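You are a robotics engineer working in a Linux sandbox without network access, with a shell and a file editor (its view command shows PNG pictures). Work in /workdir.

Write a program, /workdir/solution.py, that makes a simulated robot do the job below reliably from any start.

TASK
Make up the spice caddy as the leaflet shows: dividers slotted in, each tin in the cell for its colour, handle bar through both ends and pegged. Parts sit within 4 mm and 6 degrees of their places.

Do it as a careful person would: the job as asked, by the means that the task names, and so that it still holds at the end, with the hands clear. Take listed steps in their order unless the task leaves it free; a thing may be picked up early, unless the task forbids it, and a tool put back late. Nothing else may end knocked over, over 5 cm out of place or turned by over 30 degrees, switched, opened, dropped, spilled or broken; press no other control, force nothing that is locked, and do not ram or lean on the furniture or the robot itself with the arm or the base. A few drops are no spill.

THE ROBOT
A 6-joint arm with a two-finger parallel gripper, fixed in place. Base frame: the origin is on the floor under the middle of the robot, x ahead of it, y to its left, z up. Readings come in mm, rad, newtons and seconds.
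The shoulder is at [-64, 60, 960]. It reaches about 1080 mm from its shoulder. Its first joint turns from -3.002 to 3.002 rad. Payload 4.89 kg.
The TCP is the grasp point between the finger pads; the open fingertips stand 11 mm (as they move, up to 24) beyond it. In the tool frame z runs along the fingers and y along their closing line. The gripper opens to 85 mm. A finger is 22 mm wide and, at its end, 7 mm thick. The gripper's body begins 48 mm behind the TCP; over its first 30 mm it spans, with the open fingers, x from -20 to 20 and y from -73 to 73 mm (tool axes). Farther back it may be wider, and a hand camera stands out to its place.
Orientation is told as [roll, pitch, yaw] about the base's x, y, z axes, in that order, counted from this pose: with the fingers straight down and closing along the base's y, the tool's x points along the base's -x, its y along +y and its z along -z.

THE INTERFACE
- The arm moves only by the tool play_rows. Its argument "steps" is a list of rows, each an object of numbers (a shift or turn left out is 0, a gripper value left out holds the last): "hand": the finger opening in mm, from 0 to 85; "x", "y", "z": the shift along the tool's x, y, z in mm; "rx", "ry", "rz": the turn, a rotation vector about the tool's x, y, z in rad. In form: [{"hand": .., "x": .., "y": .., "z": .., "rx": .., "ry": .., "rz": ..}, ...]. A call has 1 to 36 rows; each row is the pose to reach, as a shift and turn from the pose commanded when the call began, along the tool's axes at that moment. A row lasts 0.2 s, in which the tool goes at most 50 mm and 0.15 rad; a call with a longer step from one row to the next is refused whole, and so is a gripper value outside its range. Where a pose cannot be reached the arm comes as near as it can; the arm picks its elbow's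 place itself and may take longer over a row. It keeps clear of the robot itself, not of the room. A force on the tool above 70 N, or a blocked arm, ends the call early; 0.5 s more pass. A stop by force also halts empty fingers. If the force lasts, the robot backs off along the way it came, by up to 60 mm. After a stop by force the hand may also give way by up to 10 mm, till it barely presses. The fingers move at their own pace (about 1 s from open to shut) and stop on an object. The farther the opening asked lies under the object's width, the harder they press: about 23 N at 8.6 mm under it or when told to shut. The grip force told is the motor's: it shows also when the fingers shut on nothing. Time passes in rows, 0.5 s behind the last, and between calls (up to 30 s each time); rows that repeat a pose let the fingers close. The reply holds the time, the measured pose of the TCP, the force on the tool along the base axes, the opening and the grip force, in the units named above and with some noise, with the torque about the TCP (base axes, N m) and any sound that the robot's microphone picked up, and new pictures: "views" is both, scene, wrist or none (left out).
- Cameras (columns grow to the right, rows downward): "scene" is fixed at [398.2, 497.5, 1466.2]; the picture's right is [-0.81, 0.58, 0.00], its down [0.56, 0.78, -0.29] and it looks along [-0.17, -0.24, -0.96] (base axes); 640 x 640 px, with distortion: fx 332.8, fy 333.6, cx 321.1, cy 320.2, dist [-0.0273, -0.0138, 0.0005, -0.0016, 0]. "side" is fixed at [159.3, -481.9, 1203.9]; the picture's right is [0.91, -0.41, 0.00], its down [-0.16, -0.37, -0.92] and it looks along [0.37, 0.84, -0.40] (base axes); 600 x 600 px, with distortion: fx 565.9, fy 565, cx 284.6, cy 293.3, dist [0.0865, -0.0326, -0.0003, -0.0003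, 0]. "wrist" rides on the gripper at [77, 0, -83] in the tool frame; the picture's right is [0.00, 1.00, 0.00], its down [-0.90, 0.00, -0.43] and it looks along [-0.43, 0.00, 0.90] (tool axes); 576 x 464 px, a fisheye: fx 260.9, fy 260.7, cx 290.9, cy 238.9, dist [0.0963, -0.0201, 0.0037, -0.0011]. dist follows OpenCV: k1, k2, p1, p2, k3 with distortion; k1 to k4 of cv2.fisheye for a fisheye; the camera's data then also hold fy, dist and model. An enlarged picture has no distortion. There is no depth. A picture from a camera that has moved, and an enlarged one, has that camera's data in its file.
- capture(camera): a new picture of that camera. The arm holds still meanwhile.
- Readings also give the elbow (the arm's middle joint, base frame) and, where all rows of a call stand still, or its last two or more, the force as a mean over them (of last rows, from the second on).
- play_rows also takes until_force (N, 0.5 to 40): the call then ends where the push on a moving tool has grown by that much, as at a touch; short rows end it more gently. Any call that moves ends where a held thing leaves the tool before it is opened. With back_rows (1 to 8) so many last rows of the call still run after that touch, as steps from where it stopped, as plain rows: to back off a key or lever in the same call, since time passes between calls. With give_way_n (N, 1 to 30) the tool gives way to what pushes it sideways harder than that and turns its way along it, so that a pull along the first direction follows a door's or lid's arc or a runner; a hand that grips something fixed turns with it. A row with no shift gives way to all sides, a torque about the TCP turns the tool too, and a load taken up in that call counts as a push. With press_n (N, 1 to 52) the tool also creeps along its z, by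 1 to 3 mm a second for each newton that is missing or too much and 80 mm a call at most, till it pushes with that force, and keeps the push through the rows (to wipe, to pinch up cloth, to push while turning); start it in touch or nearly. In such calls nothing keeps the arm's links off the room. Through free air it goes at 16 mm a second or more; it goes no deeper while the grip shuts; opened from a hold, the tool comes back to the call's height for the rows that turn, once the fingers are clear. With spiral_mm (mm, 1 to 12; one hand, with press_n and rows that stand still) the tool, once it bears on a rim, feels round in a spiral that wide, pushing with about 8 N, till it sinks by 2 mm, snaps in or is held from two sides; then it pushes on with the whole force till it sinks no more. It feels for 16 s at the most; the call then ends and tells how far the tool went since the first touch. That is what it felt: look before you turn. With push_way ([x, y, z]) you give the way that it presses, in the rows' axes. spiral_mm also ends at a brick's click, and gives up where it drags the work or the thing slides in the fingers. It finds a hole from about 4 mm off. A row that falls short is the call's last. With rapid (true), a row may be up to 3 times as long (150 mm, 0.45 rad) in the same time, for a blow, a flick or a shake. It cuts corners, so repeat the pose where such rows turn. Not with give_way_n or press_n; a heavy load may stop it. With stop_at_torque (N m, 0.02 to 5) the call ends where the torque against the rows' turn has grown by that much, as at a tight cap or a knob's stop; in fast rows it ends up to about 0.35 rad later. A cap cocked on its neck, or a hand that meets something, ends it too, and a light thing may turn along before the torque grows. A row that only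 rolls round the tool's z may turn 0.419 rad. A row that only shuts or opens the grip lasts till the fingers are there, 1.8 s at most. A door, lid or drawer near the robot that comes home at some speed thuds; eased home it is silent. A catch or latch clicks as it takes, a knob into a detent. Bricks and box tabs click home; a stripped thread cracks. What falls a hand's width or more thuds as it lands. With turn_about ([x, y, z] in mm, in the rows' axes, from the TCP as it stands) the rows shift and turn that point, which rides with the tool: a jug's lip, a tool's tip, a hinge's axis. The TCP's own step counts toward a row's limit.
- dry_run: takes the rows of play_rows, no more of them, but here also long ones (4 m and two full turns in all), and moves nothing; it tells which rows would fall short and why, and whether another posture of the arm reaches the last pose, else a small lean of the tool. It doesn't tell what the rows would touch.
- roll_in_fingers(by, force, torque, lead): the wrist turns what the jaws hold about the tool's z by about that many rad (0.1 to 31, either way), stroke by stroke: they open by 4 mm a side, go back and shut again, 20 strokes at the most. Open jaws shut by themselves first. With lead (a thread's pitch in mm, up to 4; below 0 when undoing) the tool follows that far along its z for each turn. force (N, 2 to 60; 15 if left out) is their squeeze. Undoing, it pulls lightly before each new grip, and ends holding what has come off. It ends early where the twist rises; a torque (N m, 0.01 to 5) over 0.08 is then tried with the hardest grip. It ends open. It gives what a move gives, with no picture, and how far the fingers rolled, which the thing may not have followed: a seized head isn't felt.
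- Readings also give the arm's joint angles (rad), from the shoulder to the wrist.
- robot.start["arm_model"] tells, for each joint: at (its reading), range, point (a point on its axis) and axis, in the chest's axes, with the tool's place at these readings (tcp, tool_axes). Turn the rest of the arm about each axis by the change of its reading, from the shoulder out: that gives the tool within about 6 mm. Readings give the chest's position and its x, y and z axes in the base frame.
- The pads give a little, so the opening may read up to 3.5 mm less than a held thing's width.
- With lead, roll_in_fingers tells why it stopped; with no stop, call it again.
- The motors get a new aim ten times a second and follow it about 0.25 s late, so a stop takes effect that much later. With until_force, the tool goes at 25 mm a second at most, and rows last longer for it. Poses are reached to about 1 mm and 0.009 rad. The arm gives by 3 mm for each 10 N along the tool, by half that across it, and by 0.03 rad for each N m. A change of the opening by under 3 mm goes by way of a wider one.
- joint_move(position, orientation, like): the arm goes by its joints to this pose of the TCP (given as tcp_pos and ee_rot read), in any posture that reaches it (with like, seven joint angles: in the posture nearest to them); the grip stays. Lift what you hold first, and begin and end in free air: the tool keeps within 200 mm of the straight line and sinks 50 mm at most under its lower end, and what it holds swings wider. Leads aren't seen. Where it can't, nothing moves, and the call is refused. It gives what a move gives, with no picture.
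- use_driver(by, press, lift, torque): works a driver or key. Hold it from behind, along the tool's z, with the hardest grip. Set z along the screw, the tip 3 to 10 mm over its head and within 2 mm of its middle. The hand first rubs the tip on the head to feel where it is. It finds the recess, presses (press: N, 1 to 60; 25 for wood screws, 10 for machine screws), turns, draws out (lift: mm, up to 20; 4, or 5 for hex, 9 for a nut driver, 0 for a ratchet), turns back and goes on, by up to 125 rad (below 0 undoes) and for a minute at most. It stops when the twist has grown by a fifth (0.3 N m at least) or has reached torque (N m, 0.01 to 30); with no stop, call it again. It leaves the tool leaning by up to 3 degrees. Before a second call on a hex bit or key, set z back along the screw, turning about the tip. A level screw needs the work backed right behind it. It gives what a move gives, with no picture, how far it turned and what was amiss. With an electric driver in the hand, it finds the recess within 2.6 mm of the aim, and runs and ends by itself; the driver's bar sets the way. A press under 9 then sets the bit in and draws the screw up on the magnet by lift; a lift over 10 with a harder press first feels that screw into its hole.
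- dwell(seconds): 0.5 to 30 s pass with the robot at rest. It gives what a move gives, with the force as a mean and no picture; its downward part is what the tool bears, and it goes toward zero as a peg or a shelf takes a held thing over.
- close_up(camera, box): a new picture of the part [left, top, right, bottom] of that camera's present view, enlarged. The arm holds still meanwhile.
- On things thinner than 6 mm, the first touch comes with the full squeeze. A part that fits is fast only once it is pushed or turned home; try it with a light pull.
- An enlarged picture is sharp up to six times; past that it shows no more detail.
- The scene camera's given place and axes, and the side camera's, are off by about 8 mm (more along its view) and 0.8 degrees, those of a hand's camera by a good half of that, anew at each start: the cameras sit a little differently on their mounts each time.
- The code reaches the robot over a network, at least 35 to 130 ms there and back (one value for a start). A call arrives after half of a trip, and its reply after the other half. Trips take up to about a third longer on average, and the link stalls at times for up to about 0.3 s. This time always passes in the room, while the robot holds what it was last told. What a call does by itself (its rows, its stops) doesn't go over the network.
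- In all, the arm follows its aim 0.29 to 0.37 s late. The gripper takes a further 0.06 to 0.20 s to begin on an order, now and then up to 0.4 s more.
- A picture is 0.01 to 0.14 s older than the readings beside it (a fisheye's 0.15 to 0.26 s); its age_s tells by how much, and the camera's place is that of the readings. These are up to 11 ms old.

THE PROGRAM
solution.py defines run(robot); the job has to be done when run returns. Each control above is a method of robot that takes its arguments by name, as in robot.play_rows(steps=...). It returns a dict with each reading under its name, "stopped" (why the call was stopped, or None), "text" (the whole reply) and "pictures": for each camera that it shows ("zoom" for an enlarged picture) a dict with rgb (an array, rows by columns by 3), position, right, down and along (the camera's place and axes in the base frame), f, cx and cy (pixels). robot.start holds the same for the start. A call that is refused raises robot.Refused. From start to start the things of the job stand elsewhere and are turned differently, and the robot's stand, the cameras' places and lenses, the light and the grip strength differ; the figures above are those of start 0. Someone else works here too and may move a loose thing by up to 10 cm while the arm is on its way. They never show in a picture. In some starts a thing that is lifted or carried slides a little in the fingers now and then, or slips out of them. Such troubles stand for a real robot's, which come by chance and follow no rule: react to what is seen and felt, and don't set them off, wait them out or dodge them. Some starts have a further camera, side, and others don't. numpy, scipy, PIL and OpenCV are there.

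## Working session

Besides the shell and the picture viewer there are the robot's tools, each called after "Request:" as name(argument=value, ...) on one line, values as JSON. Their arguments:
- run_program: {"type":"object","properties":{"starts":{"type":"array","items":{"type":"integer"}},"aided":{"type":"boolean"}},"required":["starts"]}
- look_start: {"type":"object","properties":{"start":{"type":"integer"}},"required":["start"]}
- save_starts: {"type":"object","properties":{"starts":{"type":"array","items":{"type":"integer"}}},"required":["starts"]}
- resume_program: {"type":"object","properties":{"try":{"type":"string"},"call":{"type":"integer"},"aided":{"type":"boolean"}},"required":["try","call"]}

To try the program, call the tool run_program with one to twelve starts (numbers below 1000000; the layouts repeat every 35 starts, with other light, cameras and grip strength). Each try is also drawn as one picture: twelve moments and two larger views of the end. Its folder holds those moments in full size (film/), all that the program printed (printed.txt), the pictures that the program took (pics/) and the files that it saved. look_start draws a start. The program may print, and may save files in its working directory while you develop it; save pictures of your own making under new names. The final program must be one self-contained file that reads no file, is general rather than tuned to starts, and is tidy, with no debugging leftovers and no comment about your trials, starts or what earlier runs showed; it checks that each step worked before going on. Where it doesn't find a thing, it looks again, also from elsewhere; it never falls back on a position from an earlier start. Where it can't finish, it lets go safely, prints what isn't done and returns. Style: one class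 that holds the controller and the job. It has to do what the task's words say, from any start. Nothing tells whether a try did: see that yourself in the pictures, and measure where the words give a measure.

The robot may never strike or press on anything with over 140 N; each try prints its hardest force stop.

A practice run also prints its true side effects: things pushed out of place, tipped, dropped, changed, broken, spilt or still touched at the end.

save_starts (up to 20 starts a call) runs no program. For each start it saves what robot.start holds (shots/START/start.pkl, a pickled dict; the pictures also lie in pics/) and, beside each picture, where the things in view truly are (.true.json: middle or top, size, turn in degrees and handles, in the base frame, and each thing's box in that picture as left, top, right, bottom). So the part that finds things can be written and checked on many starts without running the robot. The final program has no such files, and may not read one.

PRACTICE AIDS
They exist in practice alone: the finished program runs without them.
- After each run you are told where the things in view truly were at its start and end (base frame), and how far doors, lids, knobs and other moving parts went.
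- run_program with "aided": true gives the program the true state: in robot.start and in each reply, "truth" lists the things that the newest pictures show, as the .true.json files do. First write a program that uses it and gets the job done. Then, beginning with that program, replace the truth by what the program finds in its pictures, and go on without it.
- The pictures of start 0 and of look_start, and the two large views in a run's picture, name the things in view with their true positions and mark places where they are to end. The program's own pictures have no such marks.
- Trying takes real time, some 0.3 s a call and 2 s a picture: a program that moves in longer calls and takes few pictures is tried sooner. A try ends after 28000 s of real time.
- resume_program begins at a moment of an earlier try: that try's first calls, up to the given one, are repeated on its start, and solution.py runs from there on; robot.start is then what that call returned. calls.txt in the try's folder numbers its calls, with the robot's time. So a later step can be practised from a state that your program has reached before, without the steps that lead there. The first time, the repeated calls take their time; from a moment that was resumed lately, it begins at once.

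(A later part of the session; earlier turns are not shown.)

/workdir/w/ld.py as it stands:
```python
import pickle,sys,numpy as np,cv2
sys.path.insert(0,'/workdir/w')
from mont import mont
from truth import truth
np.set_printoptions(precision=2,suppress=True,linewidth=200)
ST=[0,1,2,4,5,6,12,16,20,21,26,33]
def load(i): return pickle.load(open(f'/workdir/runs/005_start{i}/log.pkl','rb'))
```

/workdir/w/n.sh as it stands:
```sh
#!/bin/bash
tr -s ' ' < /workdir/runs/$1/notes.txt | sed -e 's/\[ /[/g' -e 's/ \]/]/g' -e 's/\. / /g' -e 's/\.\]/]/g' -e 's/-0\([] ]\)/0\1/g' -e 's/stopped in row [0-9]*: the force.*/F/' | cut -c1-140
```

```bash
cd /workdir; ls runs | tail -9; w/n.sh 037_start137; cat runs/037_start137/printed.txt | tail -30 | cut -c1-220
```

```text
036_start133
037_start115
037_start131
037_start132
037_start134
037_start135
037_start136
037_start137
037_start138
[51] calib [610.3 380.5 748.5 -0.3 -0.3 0.1] [1.7 0.3 5 -0.6 3 5.9] 0.9
[51] found black tin [-243.1 352.1 29.9] [0 0 1] 0.84 0.09 10
[51] found green tin [-72.1 -340 39.8] [0 0 1] 0.9 0.11 10
[51] found pink tin [110.8 335.1 40.2] [0 0 1] 0.83 0.05 10
[51] found white tin [101.1 -203 39.9] [0 0 1] 0.83 0.12 10
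[51] found blue tin [-174 -418.9 30] [0 0 1] 0.93 0.13 10
[51] found red tin [163.2 -426.2 11] [0.4 -0.9 0] 0.87 0.07 10
[51] found yellow tin [102.8 240.1 40] [0 0 1] 0.84 0.08 10
[51] found purple tin [154.9 -283.1 29.5] [0 0 1] 0.84 0.02 10
[51] found orange tin [-148 383.9 30.5] [0 0 1] 0.88 0.06 10
[51] found teal tin [-0.2 403 30.1] [0 0 1] 0.91 0.06 10
[51] found handle bar [-172.3 0 18.4] [0 0 1] 0.96 0.03 3
[51] found long divider [-120.1 0 18.4] [0 0 1] 0.92 0.13 1
[51] found short divider 1 [-130.3 -268.1 18.2] [0 0 1] 0.89 0.06 4
[51] found short divider 2 [-130.1 -222 18.3] [0 0 1] 0.91 0.05 4
[51] found short divider 3 [-130.2 222.1 18.2] [0 0 1] 0.91 0.11 4
[51] found short divider 4 [-130.2 268.1 18.2] [0 0 1] 0.9 0.08 4
[51] found right peg [-229.1 -280 21.9] [0 0 1] 0.93 0.06 2
[51] found left peg [-240.1 25 22.2] [0 0 1] 0.94 0.1 2
[51] plan short divider 1 7.3 hold [-24.6 0 18.5 0 -840 0] 21 to 0 [0 -87 36]
[53] measure short divider 1 [3 0 -0.2] [-2.2 -2.2 2.1] 0.93 1
[55] grasp short divider 1 [-0.4 0.2 -0.2 -4 1.7 2.7] 4.8 [-0.8 0.3 0.4]
[58] in hand short divider 1 0.52 slid [10.3 9.3] 0.48 4.8
[58] loose [0 -0.2 -1.6 -0.1 9.1 -0.5] 0.67 
[59] caddy [0.5 0 0.4 0 0 1] 0.81
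[60] guide [-1.1 -0.3 -0.2 -3.5 -1.5 -1.1] [-0.1 0.3 0.5] True
[61] in hand short divider 1 0.61 slid [9.1 8.1] 0.47 4.8
[61] loose [-0.1 0 -0.6 0 4.2 0] 0.65 
[62] caddy [0.3 0.3 0.3 0 0 0.4] 0.83
[63] guide [1.7 -0.9 0 0.3 -4.2 -1] [2.8 -0.9 9.5] True
[66] measure short divider 1 [-0.1 -0.6 0] [0.2 0.4 0.9] 0.92 1
[66] seated? short divider 1 [-0.1 -0.6 0] [0 0]
[66] plan short divider 2 0.0 hold [0 0 23.3 0 0 0] 21 to 0 [0.3 -28.7 36.3]
[68] measure short divider 2 [0.1 0 -0.2] [0.7 0.1 -0.9] 0.94 1
[70] grasp short divider 2 [-0.2 -0.1 0.7 -3.8 -3.7 1.4] 4.9 [0.3 -0.1 -0.2]
[73] in hand short divider 2 0.87 slid [-0.4 5.9] 0.71 4.9
[73] loose [-0.2 -0.2 0.7 -0.2 -0.4 0.1] 0.87 
[74] caddy [0.1 -0.1 0.1 0 0 0.8] 0.91
[75] guide [-0.5 0.5 0.7 3 -0.3 -3.2] [0.7 0.5 -1.4] True
[76] in hand short divider 2 0.85 slid [-0.4 5.9] 0.7 4.9
[76] loose [-0.2 0 1.1 -0.1 -0.5 0.5] 0.85 
[77] caddy [-0.1 -0.4 -0.1 0 0 0.8] 0.85
[78] guide [-0.2 -0.1 0.1 -1.3 -0.6 -2.5] [-0.9 -0.7 6.9] True
[81] measure short divider 2 [-0.5 0.1 -0.1] [0 -0.9 -2.4] 0.92 1
[81] seated? short divider 2 [-0.5 0.1 -0.1] [-0.1 0]
[81] plan short divider 3 0.0 hold [0 0 23.3 0 0 0] 21 to 0 [-0.1 28.6 35.9]
[83] measure short divider 3 [0.5 -0.1 -0.1] [0.9 -0.4 0] 0.94 1
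[85] grasp short divider 3 [0.6 -0.2 -0.2 0.9 0.1 0.7] 4.7 [-0.3 0.2 0.6]
[88] in hand short divider 3 0.85 slid [-0.4 5.9] 0.72 4.7
[88] loose [-0.2 -0.2 1.2 -0.3 -0.6 0.5] 0.87 
[89] caddy [0.1 -0.4 0.2 0 0 1.1] 0.91
[90] guide [0.3 0 -0.6 -0.7 -1.7 -3] [-0.2 0 -0.4] True
[91] in hand short divider 3 0.86 slid [-0.3 5.9] 0.69 4.7
[91] loose [-0.1 0 0.7 -0.2 0.4 0.7] 0.87 
[92] caddy [-0.2 -0.2 0.1 0 0 1.1] 0.87
[93] guide [0.4 0.1 0.2 1.4 2 2.6] [-0.1 -0.7 4.9] True
[96] measure short divider 3 [0.2 -0.5 -0.2] [0.3 0.7 -0.2] 0.92 1
[96] seated? short divider 3 [0.2 -0.5 -0.2] [0 0]
[96] plan short divider 4 6.2 hold [-24.6 0 18.5 0 -840 0] 21 to 0 [-0.3 86.8 36.1]
[98] measure short divider 4 [2.5 0 -0.1] [-0.6 -2.6 -1] 0.89 1
[100] grasp short divider 4 [0 -0.5 0.2 0.1 0.1 0.7] 5.1 [0.4 0.1 -0.1]
[103] in hand short divider 4 0.46 slid [5.9 5.3] 0.58 5.1
[103] loose [5.9 -0.3 4.9 -0.1 2.2 -0.9] 0.59 SLID
[104] caddy [0.2 0 0.4 0 0 1] 0.85
[105] guide [0.5 0.3 0.2 -0.9 0 0.9] [-0.4 0.7 0.2] True
[106] in hand short divider 4 0.52 slid [5.8 5.3] 0.36 5.1
[106] loose [-1.6 0 -2.3 0 17.1 0.2] 0.56 
[107] caddy [0.3 -0.2 0.5 0 0 0.9] 0.84
[108] guide [0.5 -0.4 20.5 0.2 -2.6 2.4] [0.6 -0.3 0] False
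[109] guide [0.7 -0.5 10.6 -0.5 -9.6 -0.3] [0.7 0 2.5] False
[110] guide [0.5 -0.3 10.8 0.9 -5.6 1.1] [1 -0.1 2.5] False
[117] caddy [-0.1 -0.4 0.2 0 0 1] 0.96
[117] measure short divider 4 [-3.3 -0.1 13.7] [-10.6 66.4 2.4] 0.57 3
[117] seated? short divider 4 [-2.9 0.1 14] [3.8 0.6]
[117] seated? short divider 4 [-2.9 0.1 14] [3.8 0.6]
[117] plan short divider 4 5.6 hold [-33.6 0 21.1 0 -560 0] 21 to 0 [-0.2 86.6 36.2]
[119] measure short divider 4 [3.1 0.4 0.1] [0.7 0.1 6.4] 0.6 1
[119] seated? short divider 4 [0.2 0.4 14.1] [3.8 0.6]
[119] seated? short divider 4 [0.2 0.4 14.1] [3.8 0.6]
[119] plan short divider 4 6.0 hold [39.8 0 22 0 420 0] 21 to 0 [-0.2 86.6 36.2]
[121] measure short divider 4 [0.4 -0.4 0] [0 0.1 -1.3] 0.8 1
[123] grasp short divider 4 [-0.6 0.2 0.2 3.1 0.9 -1.6] 4.8 [0.3 0.7 0.8]
[126] in hand short divider 4 0.6 slid [-4.6 8.9] 0.51 4.8
[126] loose [0.1 -0.1 -0.6 0.2 54.7 -1.8] 0.64 
[127] caddy [-0.1 -0.4 0 0 0 0.3] 0.93
[128] guide [-1 0.5 -0.5 1.5 0.8 3] [-0.4 0 -0.4] True
[129] in hand short divider 4 0.61 slid [-2.8 5.3] 0.48 4.8
[129] loose [0.1 0.1 -0.4 0.1 51.7 -0.9] 0.66 
[130] caddy [-0.3 -0.3 0.2 0 0 0.1] 0.92
[131] guide [0.9 -0.1 12.2 0 5.2 -2.5] [0 1.2 2] False
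[132] guide [1.1 0 11.9 1.8 5.2 -3.4] [-0.1 0 1.5] False
[139] caddy [-0.2 -0.4 0.3 0 0 1.1] 0.94
[139] measure short divider 4 [1 0.1 0.1] [8.8 -31.9 -4.1] 0.66 3
[139] seated? short divider 4 [1 0.1 0] [-1.8 -0.5]
[151] caddy [0.1 -0.3 0.2 0 0 1.2] 0.87
[151] measure short divider 1 [-0.9 0.4 0] [-3.2 -0.7 -2] 0.94 6
[151] measure short divider 2 [-0.5 -0.2 0.1] [-1.2 0.4 -0.1] 0.86 6
[151] measure short divider 3 [-0.4 0.4 0] [1.1 -1.2 0.1] 0.83 6
[151] measure short divider 4 [1 -0.2 -0.9] [-8.6 -25 3] 0.5 6
[151] seated? short divider 1 [-1 -0.2 0] [0 0.2]
[151] seated? short divider 2 [-1 -0.2 -0.1] [0 0.1]
[151] seated? short divider 3 [-0.2 -0.1 -0.1] [0 -0.1]
[151] seated? short divider 4 [2 -0.1 -0.9] [-3.2 0]
[151] plan long divider 0.2 hold [0 0 23.3 0 0 0] 21 to 0 [0.1 -0.3 36.2]
[153] measure long divider [-0.1 0.3 -0.1] [-0.8 0 0.2] 0.96 1
[155] grasp long divider [0.8 -0.4 -0.4 1.1 3.1 1.9] 4.7 [0 -0.9 0]
[158] in hand long divider 0.83 slid [0 5.9] 0.7 4.7
[158] loose [0 -0.3 0.4 0 -3.1 0.8] 0.84 
[159] caddy [0 -0.4 -0.1 0 0 -0.8] 0.9
[160] guide [1.1 -0.7 15.8 3.2 -8.7 1.9] [0.3 -0.3 0] False
[161] guide [0.5 -0.6 10.9 1.2 1.3 1.9] [1 -0.5 0.4] False
[162] guide [0.9 -0.8 5.3 1.2 -5.7 -2.1] [0.9 -0.1 0.5] False
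[163] in hand long divider 0.54 slid [0 10] 0.81 4.7
[163] loose [0.1 -0.2 8.3 0 -19.5 3.9] 0.84 SLID
[164] caddy [-0.1 -0.2 0.1 0 0 -0.9] 0.95
[165] guide [0.5 -1 41.4 -5.7 9.4 6.3] [1.3 0.3 -0.3] False
[166] guide [0.3 -0.5 17.1 1.4 7.5 -2.7] [2 0.7 -2.9] False
[167] guide [0.2 -0.7 15.8 1.4 2.5 -4.7] [1.4 0.3 -1] False
[169] in hand long divider 0.78 slid [0 5.9] 0.49 4.7
[169] loose [-0.1 -0.1 -3 0 4.6 0.5] 0.84 
[170] caddy [0 -0.3 -0.1 0 0 -0.7] 0.9
[171] guide [-0.4 0.2 0.4 0.5 -1.5 3.1] [0.5 -0.1 -0.2] True
[172] in hand long divider 0.79 slid [0 5.9] 0.52 4.7
[172] loose [-0.1 0 -2.8 0 3 0.4] 0.83 
[173] caddy [0 -0.1 -0.2 0 0 -0.8] 0.95
[174] guide [0.3 -1 16.1 0.9 1 -5.1] [-0.1 -0.6 0.3] False
[175] guide [0.3 -1.1 16.1 0.9 1 -5.1] [0.5 -0.3 0.8] False
[177] in hand long divider 0.77 slid [0 5.9] 0.49 4.7
[177] loose [-0.1 0.1 -3 0 4.4 0.2] 0.82 
[178] caddy [0 -0.4 -0.2 0 0 -0.9] 0.89
[179] guide [0.1 0.1 0.1 -0.5 -1.2 -0.2] [-0.4 0.2 -0.7] True
[180] in hand long divider 0.81 slid [0 5.9] 0.52 4.7
[180] loose [-0.1 0 -2.5 0 2.4 0.2] 0.84 
[181] caddy [0.1 -0.3 -0.1 0 0 -1] 0.96
[182] guide [0.2 -1.1 16.3 -0.6 1.4 -1] [0.3 -0.6 0.7] False
[183] guide [0.2 -1.2 16.2 -0.6 1.4 1] [0.3 -0.2 0] False
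[185] in hand long divider 0.84 slid [0 5.9] 0.72 4.7
[185] loose [0.2 0.1 -0.9 0 -17.1 -0.1] 0.85 
[186] caddy [-0.1 -0.5 -0.1 0 0 -0.9] 0.91
[187] guide [-0.1 0.2 0.7 0.5 -3.1 1.4] [0 -0.9 1.1] True
[188] in hand long divider 0.85 slid [0 5.9] 0.75 4.7
[188] loose [0.2 0 -0.4 0 -19.4 -0.4] 0.86 
[189] caddy [-0.1 -0.1 -0.3 0 0 -1.2] 0.95
[190] guide [-0.2 -0.6 41.2 -3.9 9.8 13.9] [2 2.1 -1.3] False
[191] guide [0 -0.3 39.2 -3.9 7.9 5.9] [-1 -0.2 0.9] False
[192] guide [0.1 -0.5 19.5 3.2 -10.1 -0.1] [1.1 -1.2 -0.1] False
[194] in hand long divider 0.85 slid [0 5.9] 0.61 5.0
[194] loose [0 0 -1.6 0 -2.9 -0.4] 0.86 
[195] caddy [-0.1 -0.5 -0.2 0 0 -1] 0.9
[196] guide [-0.3 -0.7 2.5 -5.7 -8.9 -0.9] [0.3 0.4 2.9] True
[197] in hand long divider 0.85 slid [0 5.9] 0.61 5.0
[197] loose [0 0 -1.6 0 -3.3 -0.2] 0.86 
[198] caddy [0 -0.3 -0.2 0 0 -1.1] 0.95
[199] guide [0.1 -0.2 18.9 4.2 -3.9 -1.6] [0 -0.5 1.3] False
[200] guide [0.1 -0.5 18.8 -1.8 -3.9 -1.7] [0.5 -0.4 2.2] False
[202] in hand long divider 0.85 slid [0 5.9] 0.62 5.0
[202] loose [0.1 0 -1.6 0 -6.7 0.1] 0.85 
[203] caddy [0.1 -0.2 0 0 0 -0.9] 0.89
[204] guide [0.1 0.5 1.7 -3 -4.3 -2.7] [-0.3 0.2 2.5] True
[205] in hand long divider 0.85 slid [0 5.9] 0.62 5.0
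[205] loose [0.1 0 -1.5 0 -5.1 -0.1] 0.86 
[206] caddy [0 -0.2 0 0 0 -1.2] 0.95
[207] guide [-0.2 -1.3 38.2 -3.7 4 9.4] [-0.1 -0.1 -2.4] False
[208] guide [-0.1 -1.3 14.8 -0.6 -11 -2.6] [-1.1 -0.2 -11.1] False
[209] guide [-0.3 -1.6 11.5 -3.6 1 -1.6] [-0.6 -0.5 -0.3] False
[216] caddy [0.2 0.2 -0.1 0 0 1.8] 0.92
[216] measure long divider [0.5 58.4 25.9] [84.2 -0.4 3.5] 0.84 3
[216] plan long divider 0.2 hold [0 0 23.3 0 0 0] 21 to 0 [0.2 0.2 35.9]
[218] measure long divider [0 -0.4 0] [0 0 0.6] 0.92 1
[220] grasp long divider [0.1 -0.1 -0.1 -4.3 0.4 -0.4] 4.9 [-3 -0.3 1.3]
[224] TROUBLE long divider it is jammed
[236] caddy [0.7 2.9 0.3 0 0 6.2] 0.86
[236] plan long divider 0.2 hold [0 0 23.3 0 0 0] 21 to 0 [0.7 2.9 36.3]
[238] measure long divider [-0.3 0.9 -0.1] [0.2 0 4.8] 0.9 1
[240] grasp long divider [0.8 -0.6 0.1 -4.4 0 1] 5.1 [0.2 -0.6 0.1]
[244] TROUBLE long divider it is jammed
[256] caddy [2.5 8.9 0 0 0 8] 0.82
[256] plan long divider 0.2 hold [0 0 23.3 0 0 0] 21 to 0 [2.5 8.9 36]
[258] measure long divider [-0.3 1.7 -0.1] [0.4 0 -7.8] 0.86 1
[260] grasp long divider [0.1 0.2 -0.4 1.2 -2.2 -1.7] 0.0 [0 -0.4 -0.2]
[263] lose long divider the fingers did not close on it as planned
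[263] TROUBLE long divider the fingers did not close on it as planned
[263] search long divider [2.6 67 98.7]
[269] caddy [2.6 8.7 0.5 0 0 8.7] 0.67
[269] measure handle bar [-0.5 -0.4 -0.9] [5.8 -5.1 -3.7] 0.97 2
[275] caddy [2.6 8.7 0.4 0 0 8.6] 0.82
[275] measure yellow tin [0.2 -0.7 0.6] [0.8 0.8 -2] 0.87 2
[281] caddy [2.5 9 0 0 0 8] 0.77
[281] measure handle bar [0.5 0.4 0.4] [-5.9 0.7 3.6] 0.94 3
[281] measure left peg [-0.1 0.2 -0.6] [4.9 0.8 0.2] 0.91 3
[281] found long divider [-182.4 15.3 4.1] [-0.9 0 -0.4] 0.85 0.3 1
[281] TROUBLE long divider no way to take it was found
[293] caddy [2.5 9 0.2 0 0 8] 0.81
[293] STOPPED the step with the long divider could not be finished
long divider: it is jammed
long divider: it is jammed
long divider: the fingers did not close on it as planned
long divider: no way to take it was found
Stopped: the step with the long divider could not be finished
Not in place: long divider, black tin, green tin, pink tin, white tin, blue tin, red tin, yellow tin, purple tin, orange tin, teal tin, handle bar, right peg, left peg
calls 294 real 879 cpu 156
```

```bash
cd /workdir; cat src/n_track.py src/p_plan.py
```

```text
    # ------------------------------------------------------------ keeping track of things

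    def take_stock(self, views, area, least_fit, askew=None):
        """Gives the parts whose places are unknown those that the pictures show. The kind `askew` may lie anyhow."""
        for kind in ('tin', 'bar', 'long divider', 'short divider', 'peg'):
            wanted = [part for part in self.parts if part.kind == kind and part.pose is None]
            if not wanted:
                continue
            shape, colours, solids = SHAPES[kind], {part.colour for part in wanted}, self.obstacles()
            hunches = [(guesses(views, shape, resting, area), 0.03, 5) for resting in shape.rests]
            if kind == askew:
                hunches.append(([self.seat_of(part) for part in wanted], 0.03, 9))
                hunches += [(guesses(views, shape, resting, area), 0.1, 5) for resting in shape.falls]
                hunches.append((free_guesses(views, shape, colours, area, solids[len(self.bench):]), 0.1, 5))
            seen = [sighting for sighting in sightings(views, shape, colours, hunches, solids, 10 + len(wanted))
                    if sighting.fit > least_fit]
            costs = [[10 * colour_error(sighting.rgb, part.colour) ** 2 - 2 * sighting.fit
                      + (gap(sighting.pose, part.seat)[0] / 3000) ** 2 for sighting in seen] for part in wanted]
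            for row, column in zip(*linear_sum_assignment(costs)):
                wanted[row].pose = face_up(seen[column].pose) if kind == 'bar' else seen[column].pose
                settle_side(wanted[row], views, solids)
                note('found', wanted[row].name, seen[column].pose[:3, 3], seen[column].pose[:3, 2], round(seen[column].fit, 2), round(colour_error(seen[column].rgb, wanted[row].colour), 2), len(seen))

    def get_bearings(self):
        """Finds the caddy, calibrates the wrist camera and finds the parts."""
        overview = self.find_caddy()
        views = [view for spot in SURVEY for view in self.look_round(spot)]
        self.work, self.mount, fit = calibrate([overview, *views], self.work, (14, 10, 7, 5, 3, 2, 1.5, 1, 1))
        note('calib', six(self.work), six(self.mount), round(fit, 2))
        if fit < 0.5:
            raise Trouble('the wrist camera could not be calibrated')
        self.bench += find_leaflet([overview, *views])
        mat = plane_grid(np.add(MAT, (10, -10, 10, -10)), 25, 0.0).reshape(-1, 3)
        grey = colour_seen(views, np.hstack([mat, np.tile(Z, (len(mat), 1))]), pose(), self.obstacles())
        self.cast[:] = grey / grey.mean()
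        self.take_stock(views, np.array([-290, 300, -560, 560]), 0.55)

    def review(self, views, parts):
        """Checks the caddy and some parts against pictures; parts that are not borne out count as lost."""
        self.track_caddy(views)
        for part in parts:
            if part.done and part.kind == 'peg':
                part.pose = self.seat_of(part)
            points, solids = apply(part.pose, part.shape.skin), self.obstacles(part)
            seen = [view for view in views if in_sight(view, points, solids).mean() > (0.15 if part.done else 0.6)]
            if len(seen) > 1 and not self.measure(part, seen, FREELY):
                self.lose(part, 'it has moved')

    def search(self, part):
        """Looks for a part round where it was last, and then ever farther from there."""
        first = [] if part.last is None else [part.last[:2]]
        spots = sorted(SURVEY + OUTSKIRTS, key=lambda spot: sum(np.linalg.norm(spot - place) for place in first))
        visits = []
        for spot in first + spots:
            visits.append((self.look_round(spot), np.repeat(spot, 2) + np.array([-170, 170, -170, 170])))
            self.review(visits[-1][0], filter(self.loose, self.parts))
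            self.take_stock(*visits[-1], 0.68, part.kind)
            if part.pose is not None:
                return
        for visit in visits:
            self.take_stock(*visit, 0.55, part.kind)
            if part.pose is not None:
                return
        raise Impasse('it was not found')

    def lose(self, part, why):
        note('lose', part.name, why)
        part.last, part.pose, part.done = part.pose[:3, 3], None, False
        return Trouble(why)

    def track_caddy(self, views, starts=()):
        """Follows the caddy, which stands loose on the mat, and all that is in it."""
        tops = [apply(part.seat, edge) for part in self.parts if part.done and part.kind == 'short divider'
                for edge in frame_edges(-SHORT[0] / 2, SHORT[0] / 2, -2.5, 2.5, 18)]
        outline = np.vstack([CADDY_OUTLINE, along_edges(tops, 4)])
        solids = self.obstacles() + (moved(self.held.shape.bodies, self.tool @ self.in_hand) if self.held else [])
        if sum(in_sight(view, apply(self.caddy, outline[:, :3]), solids).sum() for view in views) < 80:
            return

        def fitted(start, reaches, drift):
            blinds = solids if start is self.caddy else moved(CADDY, start)
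            return fit_shape(views, lambda eye: outline, shifted(start, -start[2, 3] * Z), reaches + (2.5, 1.5, 1),
                             [drift, drift, 0.4, 0, 0, drift / 250], blinds)

        place, fit = fitted(self.caddy, (), 0.3 if len(views) > 1 or 'divider' in self.held.kind else 0)
        for start, reaches in itertools.product((self.caddy, *starts), ((4,), (8, 6, 4), (20, 14, 10, 6, 4))):
            other, other_fit = fitted(start, reaches, reaches[0] / 2)
            if other_fit > fit + 0.08:
                place, fit = other, other_fit
        note('caddy', six(place), round(fit, 2))
        self.caddy_lost = fit < 0.45
        if not self.caddy_lost:
            for part in self.parts:
                if part.done:
                    part.pose = place @ inverse(self.caddy) @ part.pose
            self.caddy = place

    def search_caddy(self):
        """Finds the caddy again after it has been shifted."""
        views = self.look_round(self.caddy[:2, 3])
        rims = CADDY_OUTLINE[(CADDY_OUTLINE[:, 2] == RIM_Z) & (CADDY_OUTLINE[:, 5] == 0)]
        matches = [(score.max(), pose(grid.reshape(-1, 3)[score.argmax()], turn(Z, yaw)))
                   for yaw, grid, score in match_edges(views, rims, (-280, 280, -400, 400), 3, np.arange(-25, 26) / 40)]
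        self.track_caddy(views, [place for _, place in sorted(matches, key=lambda match: -match[0])[:3]])
        if self.caddy_lost:
            raise Trouble('the caddy was not found again')

    def close_up(self, part):
        """A close-up of a part and a little of what is round it."""
        return self.picture(apply(part.pose, part.shape.skin + 12 * np.sign(part.shape.skin)))

    def measure(self, part, views, spread, *alternatives):
        """Corrects a part's pose from pictures; tells whether they show it near there, or near an alternative."""
        reaches, solids = part.shape.detail * np.array([2, 1.4, 1, 0.6, 0.4, 0.3]), self.obstacles(part)
        fits = [(*fit_shape(views, part.shape.outline, start, reaches[first:], spread, solids), start is part.pose)
                for start in (part.pose, *alternatives) for first in (0, 3)]
        place, fit, _ = max(fits, key=lambda result: result[1] + 0.06 * result[2])
        if len(views) > 1 and not part.done:
            place, fit = slid_home(views, part.shape, (place, fit), spread, solids)
        note('measure', part.name, place[:3, 3] - part.pose[:3, 3], six(place @ inverse(part.pose))[3:], round(fit, 2), len(views))
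        if fit > 0.45:
            part.pose = place
            if len(views) > 1:
                settle_side(part, views, solids)
        return fit > 0.45

    def find_holes(self, bar):
        """Sees which faces of the bar have the peg holes, and rolls its pose to match."""
        views = [self.look(apply(bar.pose, side * PEG_HOLE * X), 70) for side in (1, -1)]
        if not self.measure(bar, views, LEVEL):
            raise self.lose(bar, 'it is no longer where it was')
        top = face_up(bar.pose)
        holes_up = gaps_shown(views, bar.shape, top, self.obstacles(bar), 0.15) >= 0
        note('holes', holes_up)
        bar.pose = top if holes_up else top @ pose(rotation=turn(X, np.pi / 2))

    def check_hold(self):
        """Sees how the held part sits in the fingers, where it may have slid or turned."""
        part = self.held
        part.pose = self.tool @ self.in_hand
        view = self.close_up(part)
        tool, solids = self.tool, self.obstacles()

        def fitted(start, reaches, play):
            place, _ = fit_shape([view], part.shape.outline, start, reaches + (1.5, 1, 0.7),
                                 [play, 0.5, play, 0.002, play / 80, 0.004], solids, tool @ pose(12 * Z))
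            return place, closeness(view, part.shape.outline, place, solids)

        least, margin = (6, 0.1) if 'divider' in part.kind else (2, 0.05)
        place, score = fitted(tool @ self.in_hand, (), 0.3)
        slid = max((fitted(tool @ pose(slide * self.sag) @ self.in_hand, (), 0.3) for slide in range(least, 21, 2)),
                   key=lambda result: result[1])
        note('in hand', part.name, round(score, 2), 'slid', six(inverse(tool) @ slid[0] @ inverse(self.in_hand))[[0, 2]], round(slid[1], 2), self.opening)
        if slid[1] > score + margin:
            place, score = slid
        loose = max((fitted(place, (3, 2), 2), fitted(place, (10, 7, 5, 3, 2), 5)), key=lambda result: result[1])
        note('   loose', six(inverse(tool) @ loose[0] @ inverse(self.in_hand)), round(loose[1], 2), 'TAKEN' * int(loose[1] > score + 2 * margin), 'SLID' * (place is slid[0]))
        if loose[1] > score + 2 * margin:
            place, score = loose
        if score > 0.35:
            self.in_hand = inverse(tool) @ place
        return view


    # ------------------------------------------------------------ where parts can go

    def seat_of(self, part):
        """Where a part belongs; a peg goes by the bar's hole."""
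        seat = self.caddy @ part.seat
        if part.kind != 'peg' or self.bar.pose is None:
            return seat
        holes = apply(self.bar.pose, [(-PEG_HOLE, 0, 0), (PEG_HOLE, 0, 0)])
        return pose([*min(holes, key=lambda hole: np.linalg.norm(hole - seat[:3, 3]))[:2], seat[2, 3]], seat[:3, :3])

    def ways_in(self, part):
        """The goals that bring a part into its seat, or the bar through the first hole."""
        seat = self.seat_of(part)
        if part.kind == 'short divider':    # one end dips into its slot first and finds the slot's back
            stages = ((0, 80, 0.12), (-2, 53, 0.12), (-2, 39.4, 0.12), (1, 39, 0.12), (1.3, 30, 0), (0, 26, 0), (0, 0, 0))
            return [goal([seat @ pose((side * x, 0, rise - 18), turn(Y, side * dip)) @ pose(18 * Z)
                          for x, rise, dip in stages], 22, [1.2 * Y]) for side in (1, -1)]
        if part.kind == 'long divider':     # it comes down aslant, clear of the end boards
            return [goal([seat @ pose(rise * Z, turn(Z, side * yaw))
                          for yaw, rise in ((0.35, 110), (0.35, 45), (0, 45), (0, 0))], 13, [1.2 * X, 1.2 * Y])
                    for side in (1, -1)]
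        if part.kind == 'bar':
            return [goal([seat @ pose(side * back * X) for back in (385, 358, 153)], 25, [3 * Z, 2 * Y]) for side in (1, -1)]
        if part.kind == 'tin':
            return [goal(from_above(seat, (110, 90, 45, 0)), 22, [3 * X, 3 * Y])]
        return into_hole(seat, 0)

    def vacant(self, part, place):
        return clearance(apply(place, part.shape.skin), self.obstacles(part)[len(self.bench):]) > 10

    def open_places(self, part, rotation, height, swings):
        """Poses in which a part can rest on a few open spots of the mat, swung by given angles from facing the robot."""
        solids = [body for body in self.obstacles(part) if body.high[2] > 5]
        spots, chosen = [], []
        for spot in plane_grid(np.add(MAT, (40, -39, 40, -39)), 20, 0.0).reshape(-1, 3):
            joints = self.solve(pose(spot + 90 * Z, TOOL_DOWN))
            if joints is not None and 0.9 < joints[2] < 2.4 and clearance(spot[None] + 6 * Z, solids, 50) > 40:
                spots.append((clearance(spot[None] + 80 * Z, solids, 90) - np.linalg.norm(spot) / 20, spot))
        for _, spot in sorted(spots, key=lambda option: -option[0]):
            if all(np.linalg.norm(spot - other) > 90 for other in chosen):
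                chosen.append(spot)
        places = [pose(spot + height * Z, turn(Z, swing + np.arctan2(*self.homeward(spot)[1::-1])) @ rotation)
                  for spot in chosen[:4] for swing in swings]
        return [place for place in places if clearance(apply(place, part.shape.skin), solids) > 12]

    def stopovers(self, part):
        """The goals where a part can be put down for a new grip, those nearest to being done first."""
        if part.kind == 'tin':
            lying = self.open_places(part, LYING, 21.7, (0, 0.6, -0.6, 1.2, -1.2, 1.8, -1.8))
            return ([goal(from_above(place), 18, rank=1) for place in self.open_places(part, np.eye(3), 40, [0])]
                    + [goal(from_above(place), 18, rank=2) for place in lying])
        if part.kind == 'peg':
            holders = [pose((*holder, HOLDER_TOP + 8)) for holder in PEG_HOLDERS]
            return ([stop for holder in holders if self.vacant(part, holder) for stop in into_hole(holder, 1)]
                    + [goal(from_above(place), 18, rank=2) for place in self.open_places(part, LYING, 7, (0, 1, -1))])
        if part.kind == 'bar':              # set down on an edge across the end boards, it topples onto its next face
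            ridge = shifted(self.seat_of(part), 29.8 * Z)
            places = [pose(spot, turn(Z, np.pi / 2)) for spot in ((*BAR_STAND, 18), (MAT[0] - 45, 0, TABLE_Z + 8))]
            return [goal(from_above(place), 18, rank=1) for place in places if self.vacant(part, place)] + [
                goal(from_above(ridge @ pose((0, -4.3 * side, 2.7), turn(X, 0.45 * side))), 18, rank=2, rest=ridge, slack=30)
                for side in (1, -1)]
        stands, length = [pose((*LONG_STAND, 18), turn(Z, np.pi / 2))], LONG[0]
        if part.kind == 'short divider':
            stands, length = [pose((*stand, 18)) for stand in SHORT_STANDS], SHORT[0]
        sidesteps = [1.6 * Y, 3.2 * Y, 4.8 * Y]
        goals = [goal(from_above(stand), 7, sidesteps, 1) for stand in stands]
        goals += [goal(from_above(clip @ pose(length / 2 * Z, turn(Y, side * np.pi / 2))), 7, sidesteps, 2)
                  for clip in CLIPS for side in (1, -1)]
        goals += [goal(from_above(place), 18, rank=3) for side in (1, -1)
                  for place in self.open_places(part, turn(X, side * np.pi / 2), 2.5, (0, 0.8, -0.8, np.pi / 2))]
        return [stop for stop in goals if self.vacant(part, stop.rest)]

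    # ------------------------------------------------------------ choosing grasps

    def effort(self, stages, solids, limit):
        """How awkward a series of tool poses, each with its opening, is; infinite where it exceeds the limit."""
        total = 0.0
        for tool, opening in stages:
            joints = self.solve(tool) if tool[2, 2] < -0.25 else None
            if joints is None:
                return np.inf
            posture = 10 * max(0, 0.5 - joints[2]) + 0.05 * joints[5] ** 2 + 2 * (1 + tool[2, 2])
            room = self.room(joints, solids, opening) if posture < limit else 0
            total = max(total, posture + max(0, 10 - room) ** 2 / 8)
            if room < 1.5 or total >= limit:
                return np.inf
        return total

    def best_pick(self, part, way, solids, limit):
        """The least awkward grasp that holds a part in a given way."""
        best = Record(cost=limit, tool=None)
        for angle, (play, extra) in itertools.product(part.shape.turns, ((16, 0), (8, 2.5))):
            tool, opening = part.pose @ pose(rotation=turn(Z, angle)) @ way.tool, min(85, way.width + play)
            stages = [(tool, way.width), *((tool @ pose(-back * Z), opening) for back in (0, 25, HOVER)),
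                      (shifted(tool, 40 * Z), way.width)]
            extra += 5 * sum(np.linalg.norm((miss - tool)[:3, 3]) < 20 and abs(miss[:3, 1] @ tool[:3, 1]) > 0.99
                             for miss in self.misses)
            cost = extra + self.effort(stages, solids, best.cost - extra)
            if cost < best.cost:
                best = Record(cost=cost, tool=tool, opening=opening, width=way.width, angle=angle, way=way)
        return best

    def best_put(self, part, way, target, solids, limit):
        """The least awkward of a part's turns in which to bring it, held in a given way, along a goal's route."""
        best = Record(cost=limit, route=None)
        for angle in part.shape.turns:
            route = [place @ pose(rotation=turn(Z, angle)) for place in target.route]
            tools = [place @ way.tool for place in route[::-1]]
            stages = [(tools[0] @ pose(-back * Z), min(85, way.width + target.slack)) for back in (0, 25, HOVER)]
            carried = ((tool, way.width) for a, b in zip(tools, tools[1:]) for tool in line(a, b, 25, 0.2))
            cost = self.effort(itertools.chain(stages, carried), solids, best.cost)
            if cost < best.cost:
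                best = Record(cost=cost, route=route, rest=target.rest @ pose(rotation=turn(Z, angle)))
        return best

    def plan(self, part, goals, limit=AWKWARD):
        """The next move on the best way to a part's seat, or None. A way costs as much as its worst move, and a
        little more for each stopover."""
        solids, picks, best = self.obstacles(part), {}, None
        for target in goals:
            if best and target.rank and limit < (8 if part.kind == 'tin' else 22) + 5 * best.goal.rank:
                break
            toll = 3 * (target.rank > 0) + gap(target.route[-1], target.rest)[0] / 2
            for way in sorted(part.shape.holds if target.rank < 2 else part.shape.side_holds, key=lambda way: way.cost):
                grip_cost = way.cost / 2 if target.rank else way.cost
                allowed = limit - toll - grip_cost
                if allowed <= 0 or (target.cost or 0) >= limit - toll:
                    break
                if id(way) not in picks:
                    picks[id(way)] = self.best_pick(part, way, solids, limit - way.cost / 2)
                pick = picks[id(way)]
                put = pick.cost < allowed and self.best_put(part, way, target, solids, allowed - pick.cost)
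                if not put or put.route is None:
                    continue
                if target.cost is None:
                    with supposing(part, target.rest):
                        onward = self.plan(part, [other for other in goals if other.rank < target.rank])
                    target.cost = onward.cost if onward else np.inf
                cost = max(grip_cost + pick.cost + put.cost, target.cost) + toll
                if cost < limit:
                    best, limit = Record(cost=cost, pick=pick, goal=Record(**{**vars(target), **vars(put)})), cost - 0.1
        return best

    def plan_for(self, part):
        """Plans for a part, which trades places with an identical one if that is easier to take."""
        best = self.plan(part, self.ways_in(part) + self.stopovers(part))
        for twin in filter(self.loose, self.parts):
            if (twin.kind, twin.colour) == (part.kind, part.colour) and twin is not part:
                part.pose, twin.pose = twin.pose, part.pose
                easier = self.plan(part, self.ways_in(part), best.cost - 1 if best else AWKWARD)
                if not easier:
                    part.pose, twin.pose = twin.pose, part.pose
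                best = easier or best
        return best


    def plan_drag(self, part):
        """Where to set the shut fingers on a lying part and how to draw it to where it has more room, or None."""
        solids, skin = self.obstacles(part), apply(part.pose, part.shape.skin)
        walls, bottom = [body for body in solids if body.high[2] > 5], skin[:, 2].min()
        top = next(point for point in part.pose[:3, 3] + np.outer(np.arange(0, 200, 0.5), Z)
                   if clearance(point[None], part_solids(part)) + part.shape.bodies[0].margin > 0)
        touches = []
        for yaw, axis, lean in itertools.product(around(12), (X, Y), (0, 0.35, -0.35, 0.7, -0.7, 1, -1)):
            rotation = turn(Z, yaw) @ turn(axis, lean) @ TOOL_DOWN
            tool = pose(top, rotation) @ pose(np.sign(rotation[2].round(3)) * [11, 7, fingertip(0)])
            touches.append((self.effort([(tool @ pose(-back * Z), 0) for back in (0, 25, HOVER)], solids, AWKWARD), tool))
        touches, options = sorted(touches, key=lambda touch: touch[0])[:6], []
        for way, length in itertools.product(map(heading, around(16)), (30, 60)):
            rooms = [clearance(skin + step * way, walls, 60) for step in np.arange(0, length + 1, 5)]
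            if (min(rooms) > min(rooms[0], 3) - 0.5 and within(TABLE, top + length * way, 40)
                    and ground(skin + length * way).max() < bottom + 5):
                for _, tool in touches:
                    path = line(tool, shifted(tool, length * way), 15)
                    cost = self.effort([(step, 0) for step in (tool, *path, path[-1] @ pose(-HOVER * Z))], solids, AWKWARD)
                    gain = rooms[-1] + length * (way @ self.homeward(top)) * (top[0] > 0) / 3
                    gain += 15 * abs(way @ part.pose[:3, 2])        # crosswise, a round part soon rolls from under the tips
                    if np.isfinite(cost):
                        options.append(Record(cost=cost - gain / 3, tool=tool, shift=length * way))
        options.sort(key=lambda option: option.cost)
        for shift in list(dict.fromkeys(tuple(option.shift) for option in options))[:8]:
            with supposing(part, shifted(part.pose, shift)):
                if self.plan(part, self.ways_in(part) + self.stopovers(part)):
                    return next(option for option in options if tuple(option.shift) == shift)
        return options[0] if options else None
```

```bash
cd /workdir; cat w/lib.py | head -80; ls runs/037_start137 runs/037_start137/pics | head -120 | tr '\n' ' '
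```

```text
import os; os.environ['OPENBLAS_NUM_THREADS']='1'
import glob,time
from ld import *
import os
_s=''.join(open(f).read() for f in sorted(glob.glob('/workdir/src/[a-z]_*.py'))); _f='/tmp/all%d.py'%os.getpid(); open(_f,'w').write(_s); exec(compile(_s,_f,'exec'))
def twork(i):
    T,O,R,a=truth(i); return pose(O+R@[120,0,0],R)
def draw(v,P,k=2,im=None,col=(0,255,0)):
    if im is None: im=cv2.resize(v.rgb[...,::-1].copy(),None,fx=k,fy=k,interpolation=cv2.INTER_CUBIC)
    for u in (project(v,P)+.5)*k-.5:
        if abs(u).max()<5000: cv2.circle(im,(int(round(u[0]*4)),int(round(u[1]*4))),4,col,-1,cv2.LINE_AA,2)
    return im
def wv(c,w=85):
    v=make_view(c); mask_hand(v,w,np.eye(4),6); return v
def six(t): return np.r_[t[:3,3],rotvec(t[:3,:3])*1000]
def survey(i,names=('survey','high')):
    C=pickle.load(open('/workdir/w/calib.pkl','rb')); w,m=C[i]; V=[]
    for l in load(i)['log']:
        if l['name'] in names:
            v=make_view(l['pic']); mask_hand(v,85,m,3); v.pose=inverse(w)@v.told@m; V.append(v)
    T=[dict(t,p=apply(inverse(w),t['centre'])) for t in truth(i)[0]]
    return V,T
def runlog(d):
    d='/workdir/runs/'+d; D=pickle.load(open(d+'/log.pkl','rb'))
    F=iter([f for f in sorted(glob.glob(d+'/pics/*.png'),key=lambda f:int(f.split('/')[-1].split('_')[0])) if '/000_' not in f])
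    for n,kw,o in D['log']:
        for k,c in o['pictures'].items(): c['file']=next(F,None)
    return D
def withrgb(c): return dict(c,rgb=cv2.imread(c['file'])[...,::-1])
SV=['006_start2']+['007_start%d'%i for i in (1,21,33,26,4,16,20)]
def zsurvey(d,n=25):
    D=runlog(d); w,m=pickle.load(open(f'/workdir/runs/{d}/calib.pkl','rb')); V=[]
    for _,kw,o in D['log']:
        for c in o['pictures'].values():
            if len(V)<n: v=make_view(withrgb(c)); mask_hand(v,85,m,3); v.pose=inverse(w)@v.told@m; V.append(v)
    T=[dict(t,p=apply(inverse(w),t['centre'])) for t in truth(int(d.split('start')[1]))[0]]
    return V[1:],T
np.set_printoptions(precision=1,suppress=True,linewidth=200)
def note(*a): print(*a)
def state(d,n=None):
    import copy
    D=runlog(d); S=D['states']; n=max(k for k in S if n is None or k<=n); d=copy.deepcopy(S[n])
    j=CaddyMaker.__new__(CaddyMaker); vars(j).update(d); j.held=None; vars(j).setdefault('misses',[]); j.D=D; j.n=n
    j.parts=[Record(**{**vars(k),**p}) for k,p in zip(kit(),d['parts'])]; j.lens=Record(rgb=np.zeros(d['lensshape']),**d['lens'])
    return j
def viewat(j,n):
    """view of call n (1-based count as in notes)"""
    o=j.D['log'][n-1][2]; v=make_view(withrgb(list(o['pictures'].values())[0])); v.pose=inverse(j.work)@v.told@j.mount; v.cast=j.cast
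    w=[x[2]['gripper_width'] for x in j.D['log'][:n] if 'gripper_width' in x[2]][-1]; mask_hand(v,min(max(w,0),85),j.mount,2.5); return v
def P(j,name): return next(p for p in j.parts if name in p.name)
runs/037_start137: calls.txt film film.png log.pkl notes.txt pics printed.txt solution.py  runs/037_start137/pics: 000_scene.json 000_scene.png 000_side.json 000_side.png 000_wrist.json 000_wrist.png 004_wrist.json 004_wrist.png 006_zoom.json 006_zoom.png 009_zoom.json 009_zoom.png 011_zoom.json 011_zoom.png 014_zoom.json 014_zoom.png 016_zoom.json 016_zoom.png 019_zoom.json 019_zoom.png 021_zoom.json 021_zoom.png 024_zoom.json 024_zoom.png 026_zoom.json 026_zoom.png 029_zoom.json 029_zoom.png 031_zoom.json 031_zoom.png 034_zoom.json 034_zoom.png 036_zoom.json 036_zoom.png 039_zoom.json 039_zoom.png 041_zoom.json 041_zoom.png 044_zoom.json 044_zoom.png 046_zoom.json 046_zoom.png 049_zoom.json 049_zoom.png 052_zoom.json 052_zoom.png 054_zoom.json 054_zoom.png 057_zoom.json 057_zoom.png 059_zoom.json 059_zoom.png 062_zoom.json 062_zoom.png 064_zoom.json 064_zoom.png 067_zoom.json 067_zoom.png 073_zoom.json 073_zoom.png 074_wrist.json 074_wrist.png 077_zoom.json 077_zoom.png 078_wrist.json 078_wrist.png 083_zoom.json 083_zoom.png 085_zoom.json 085_zoom.png 091_zoom.json 091_zoom.png 092_wrist.json 092_wrist.png 095_zoom.json 095_zoom.png 096_wrist.json 096_wrist.png 100_zoom.json 100_zoom.png 103_zoom.json 103_zoom.png 109_zoom.json 109_zoom.png 110_wrist.json 110_wrist.png 112_zoom.json 112_zoom.png 113_wrist.json 113_wrist.png 118_zoom.json 118_zoom.png 120_zoom.json 120_zoom.png 126_zoom.json 126_zoom.png 127_wrist.json 127_wrist.png 129_zoom.json 129_zoom.png 130_wrist.json 130_wrist.png 137_zoom.json 137_zoom.png 139_zoom.json 139_zoom.png 142_zoom.json 142_zoom.png 144_zoom.json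 
```

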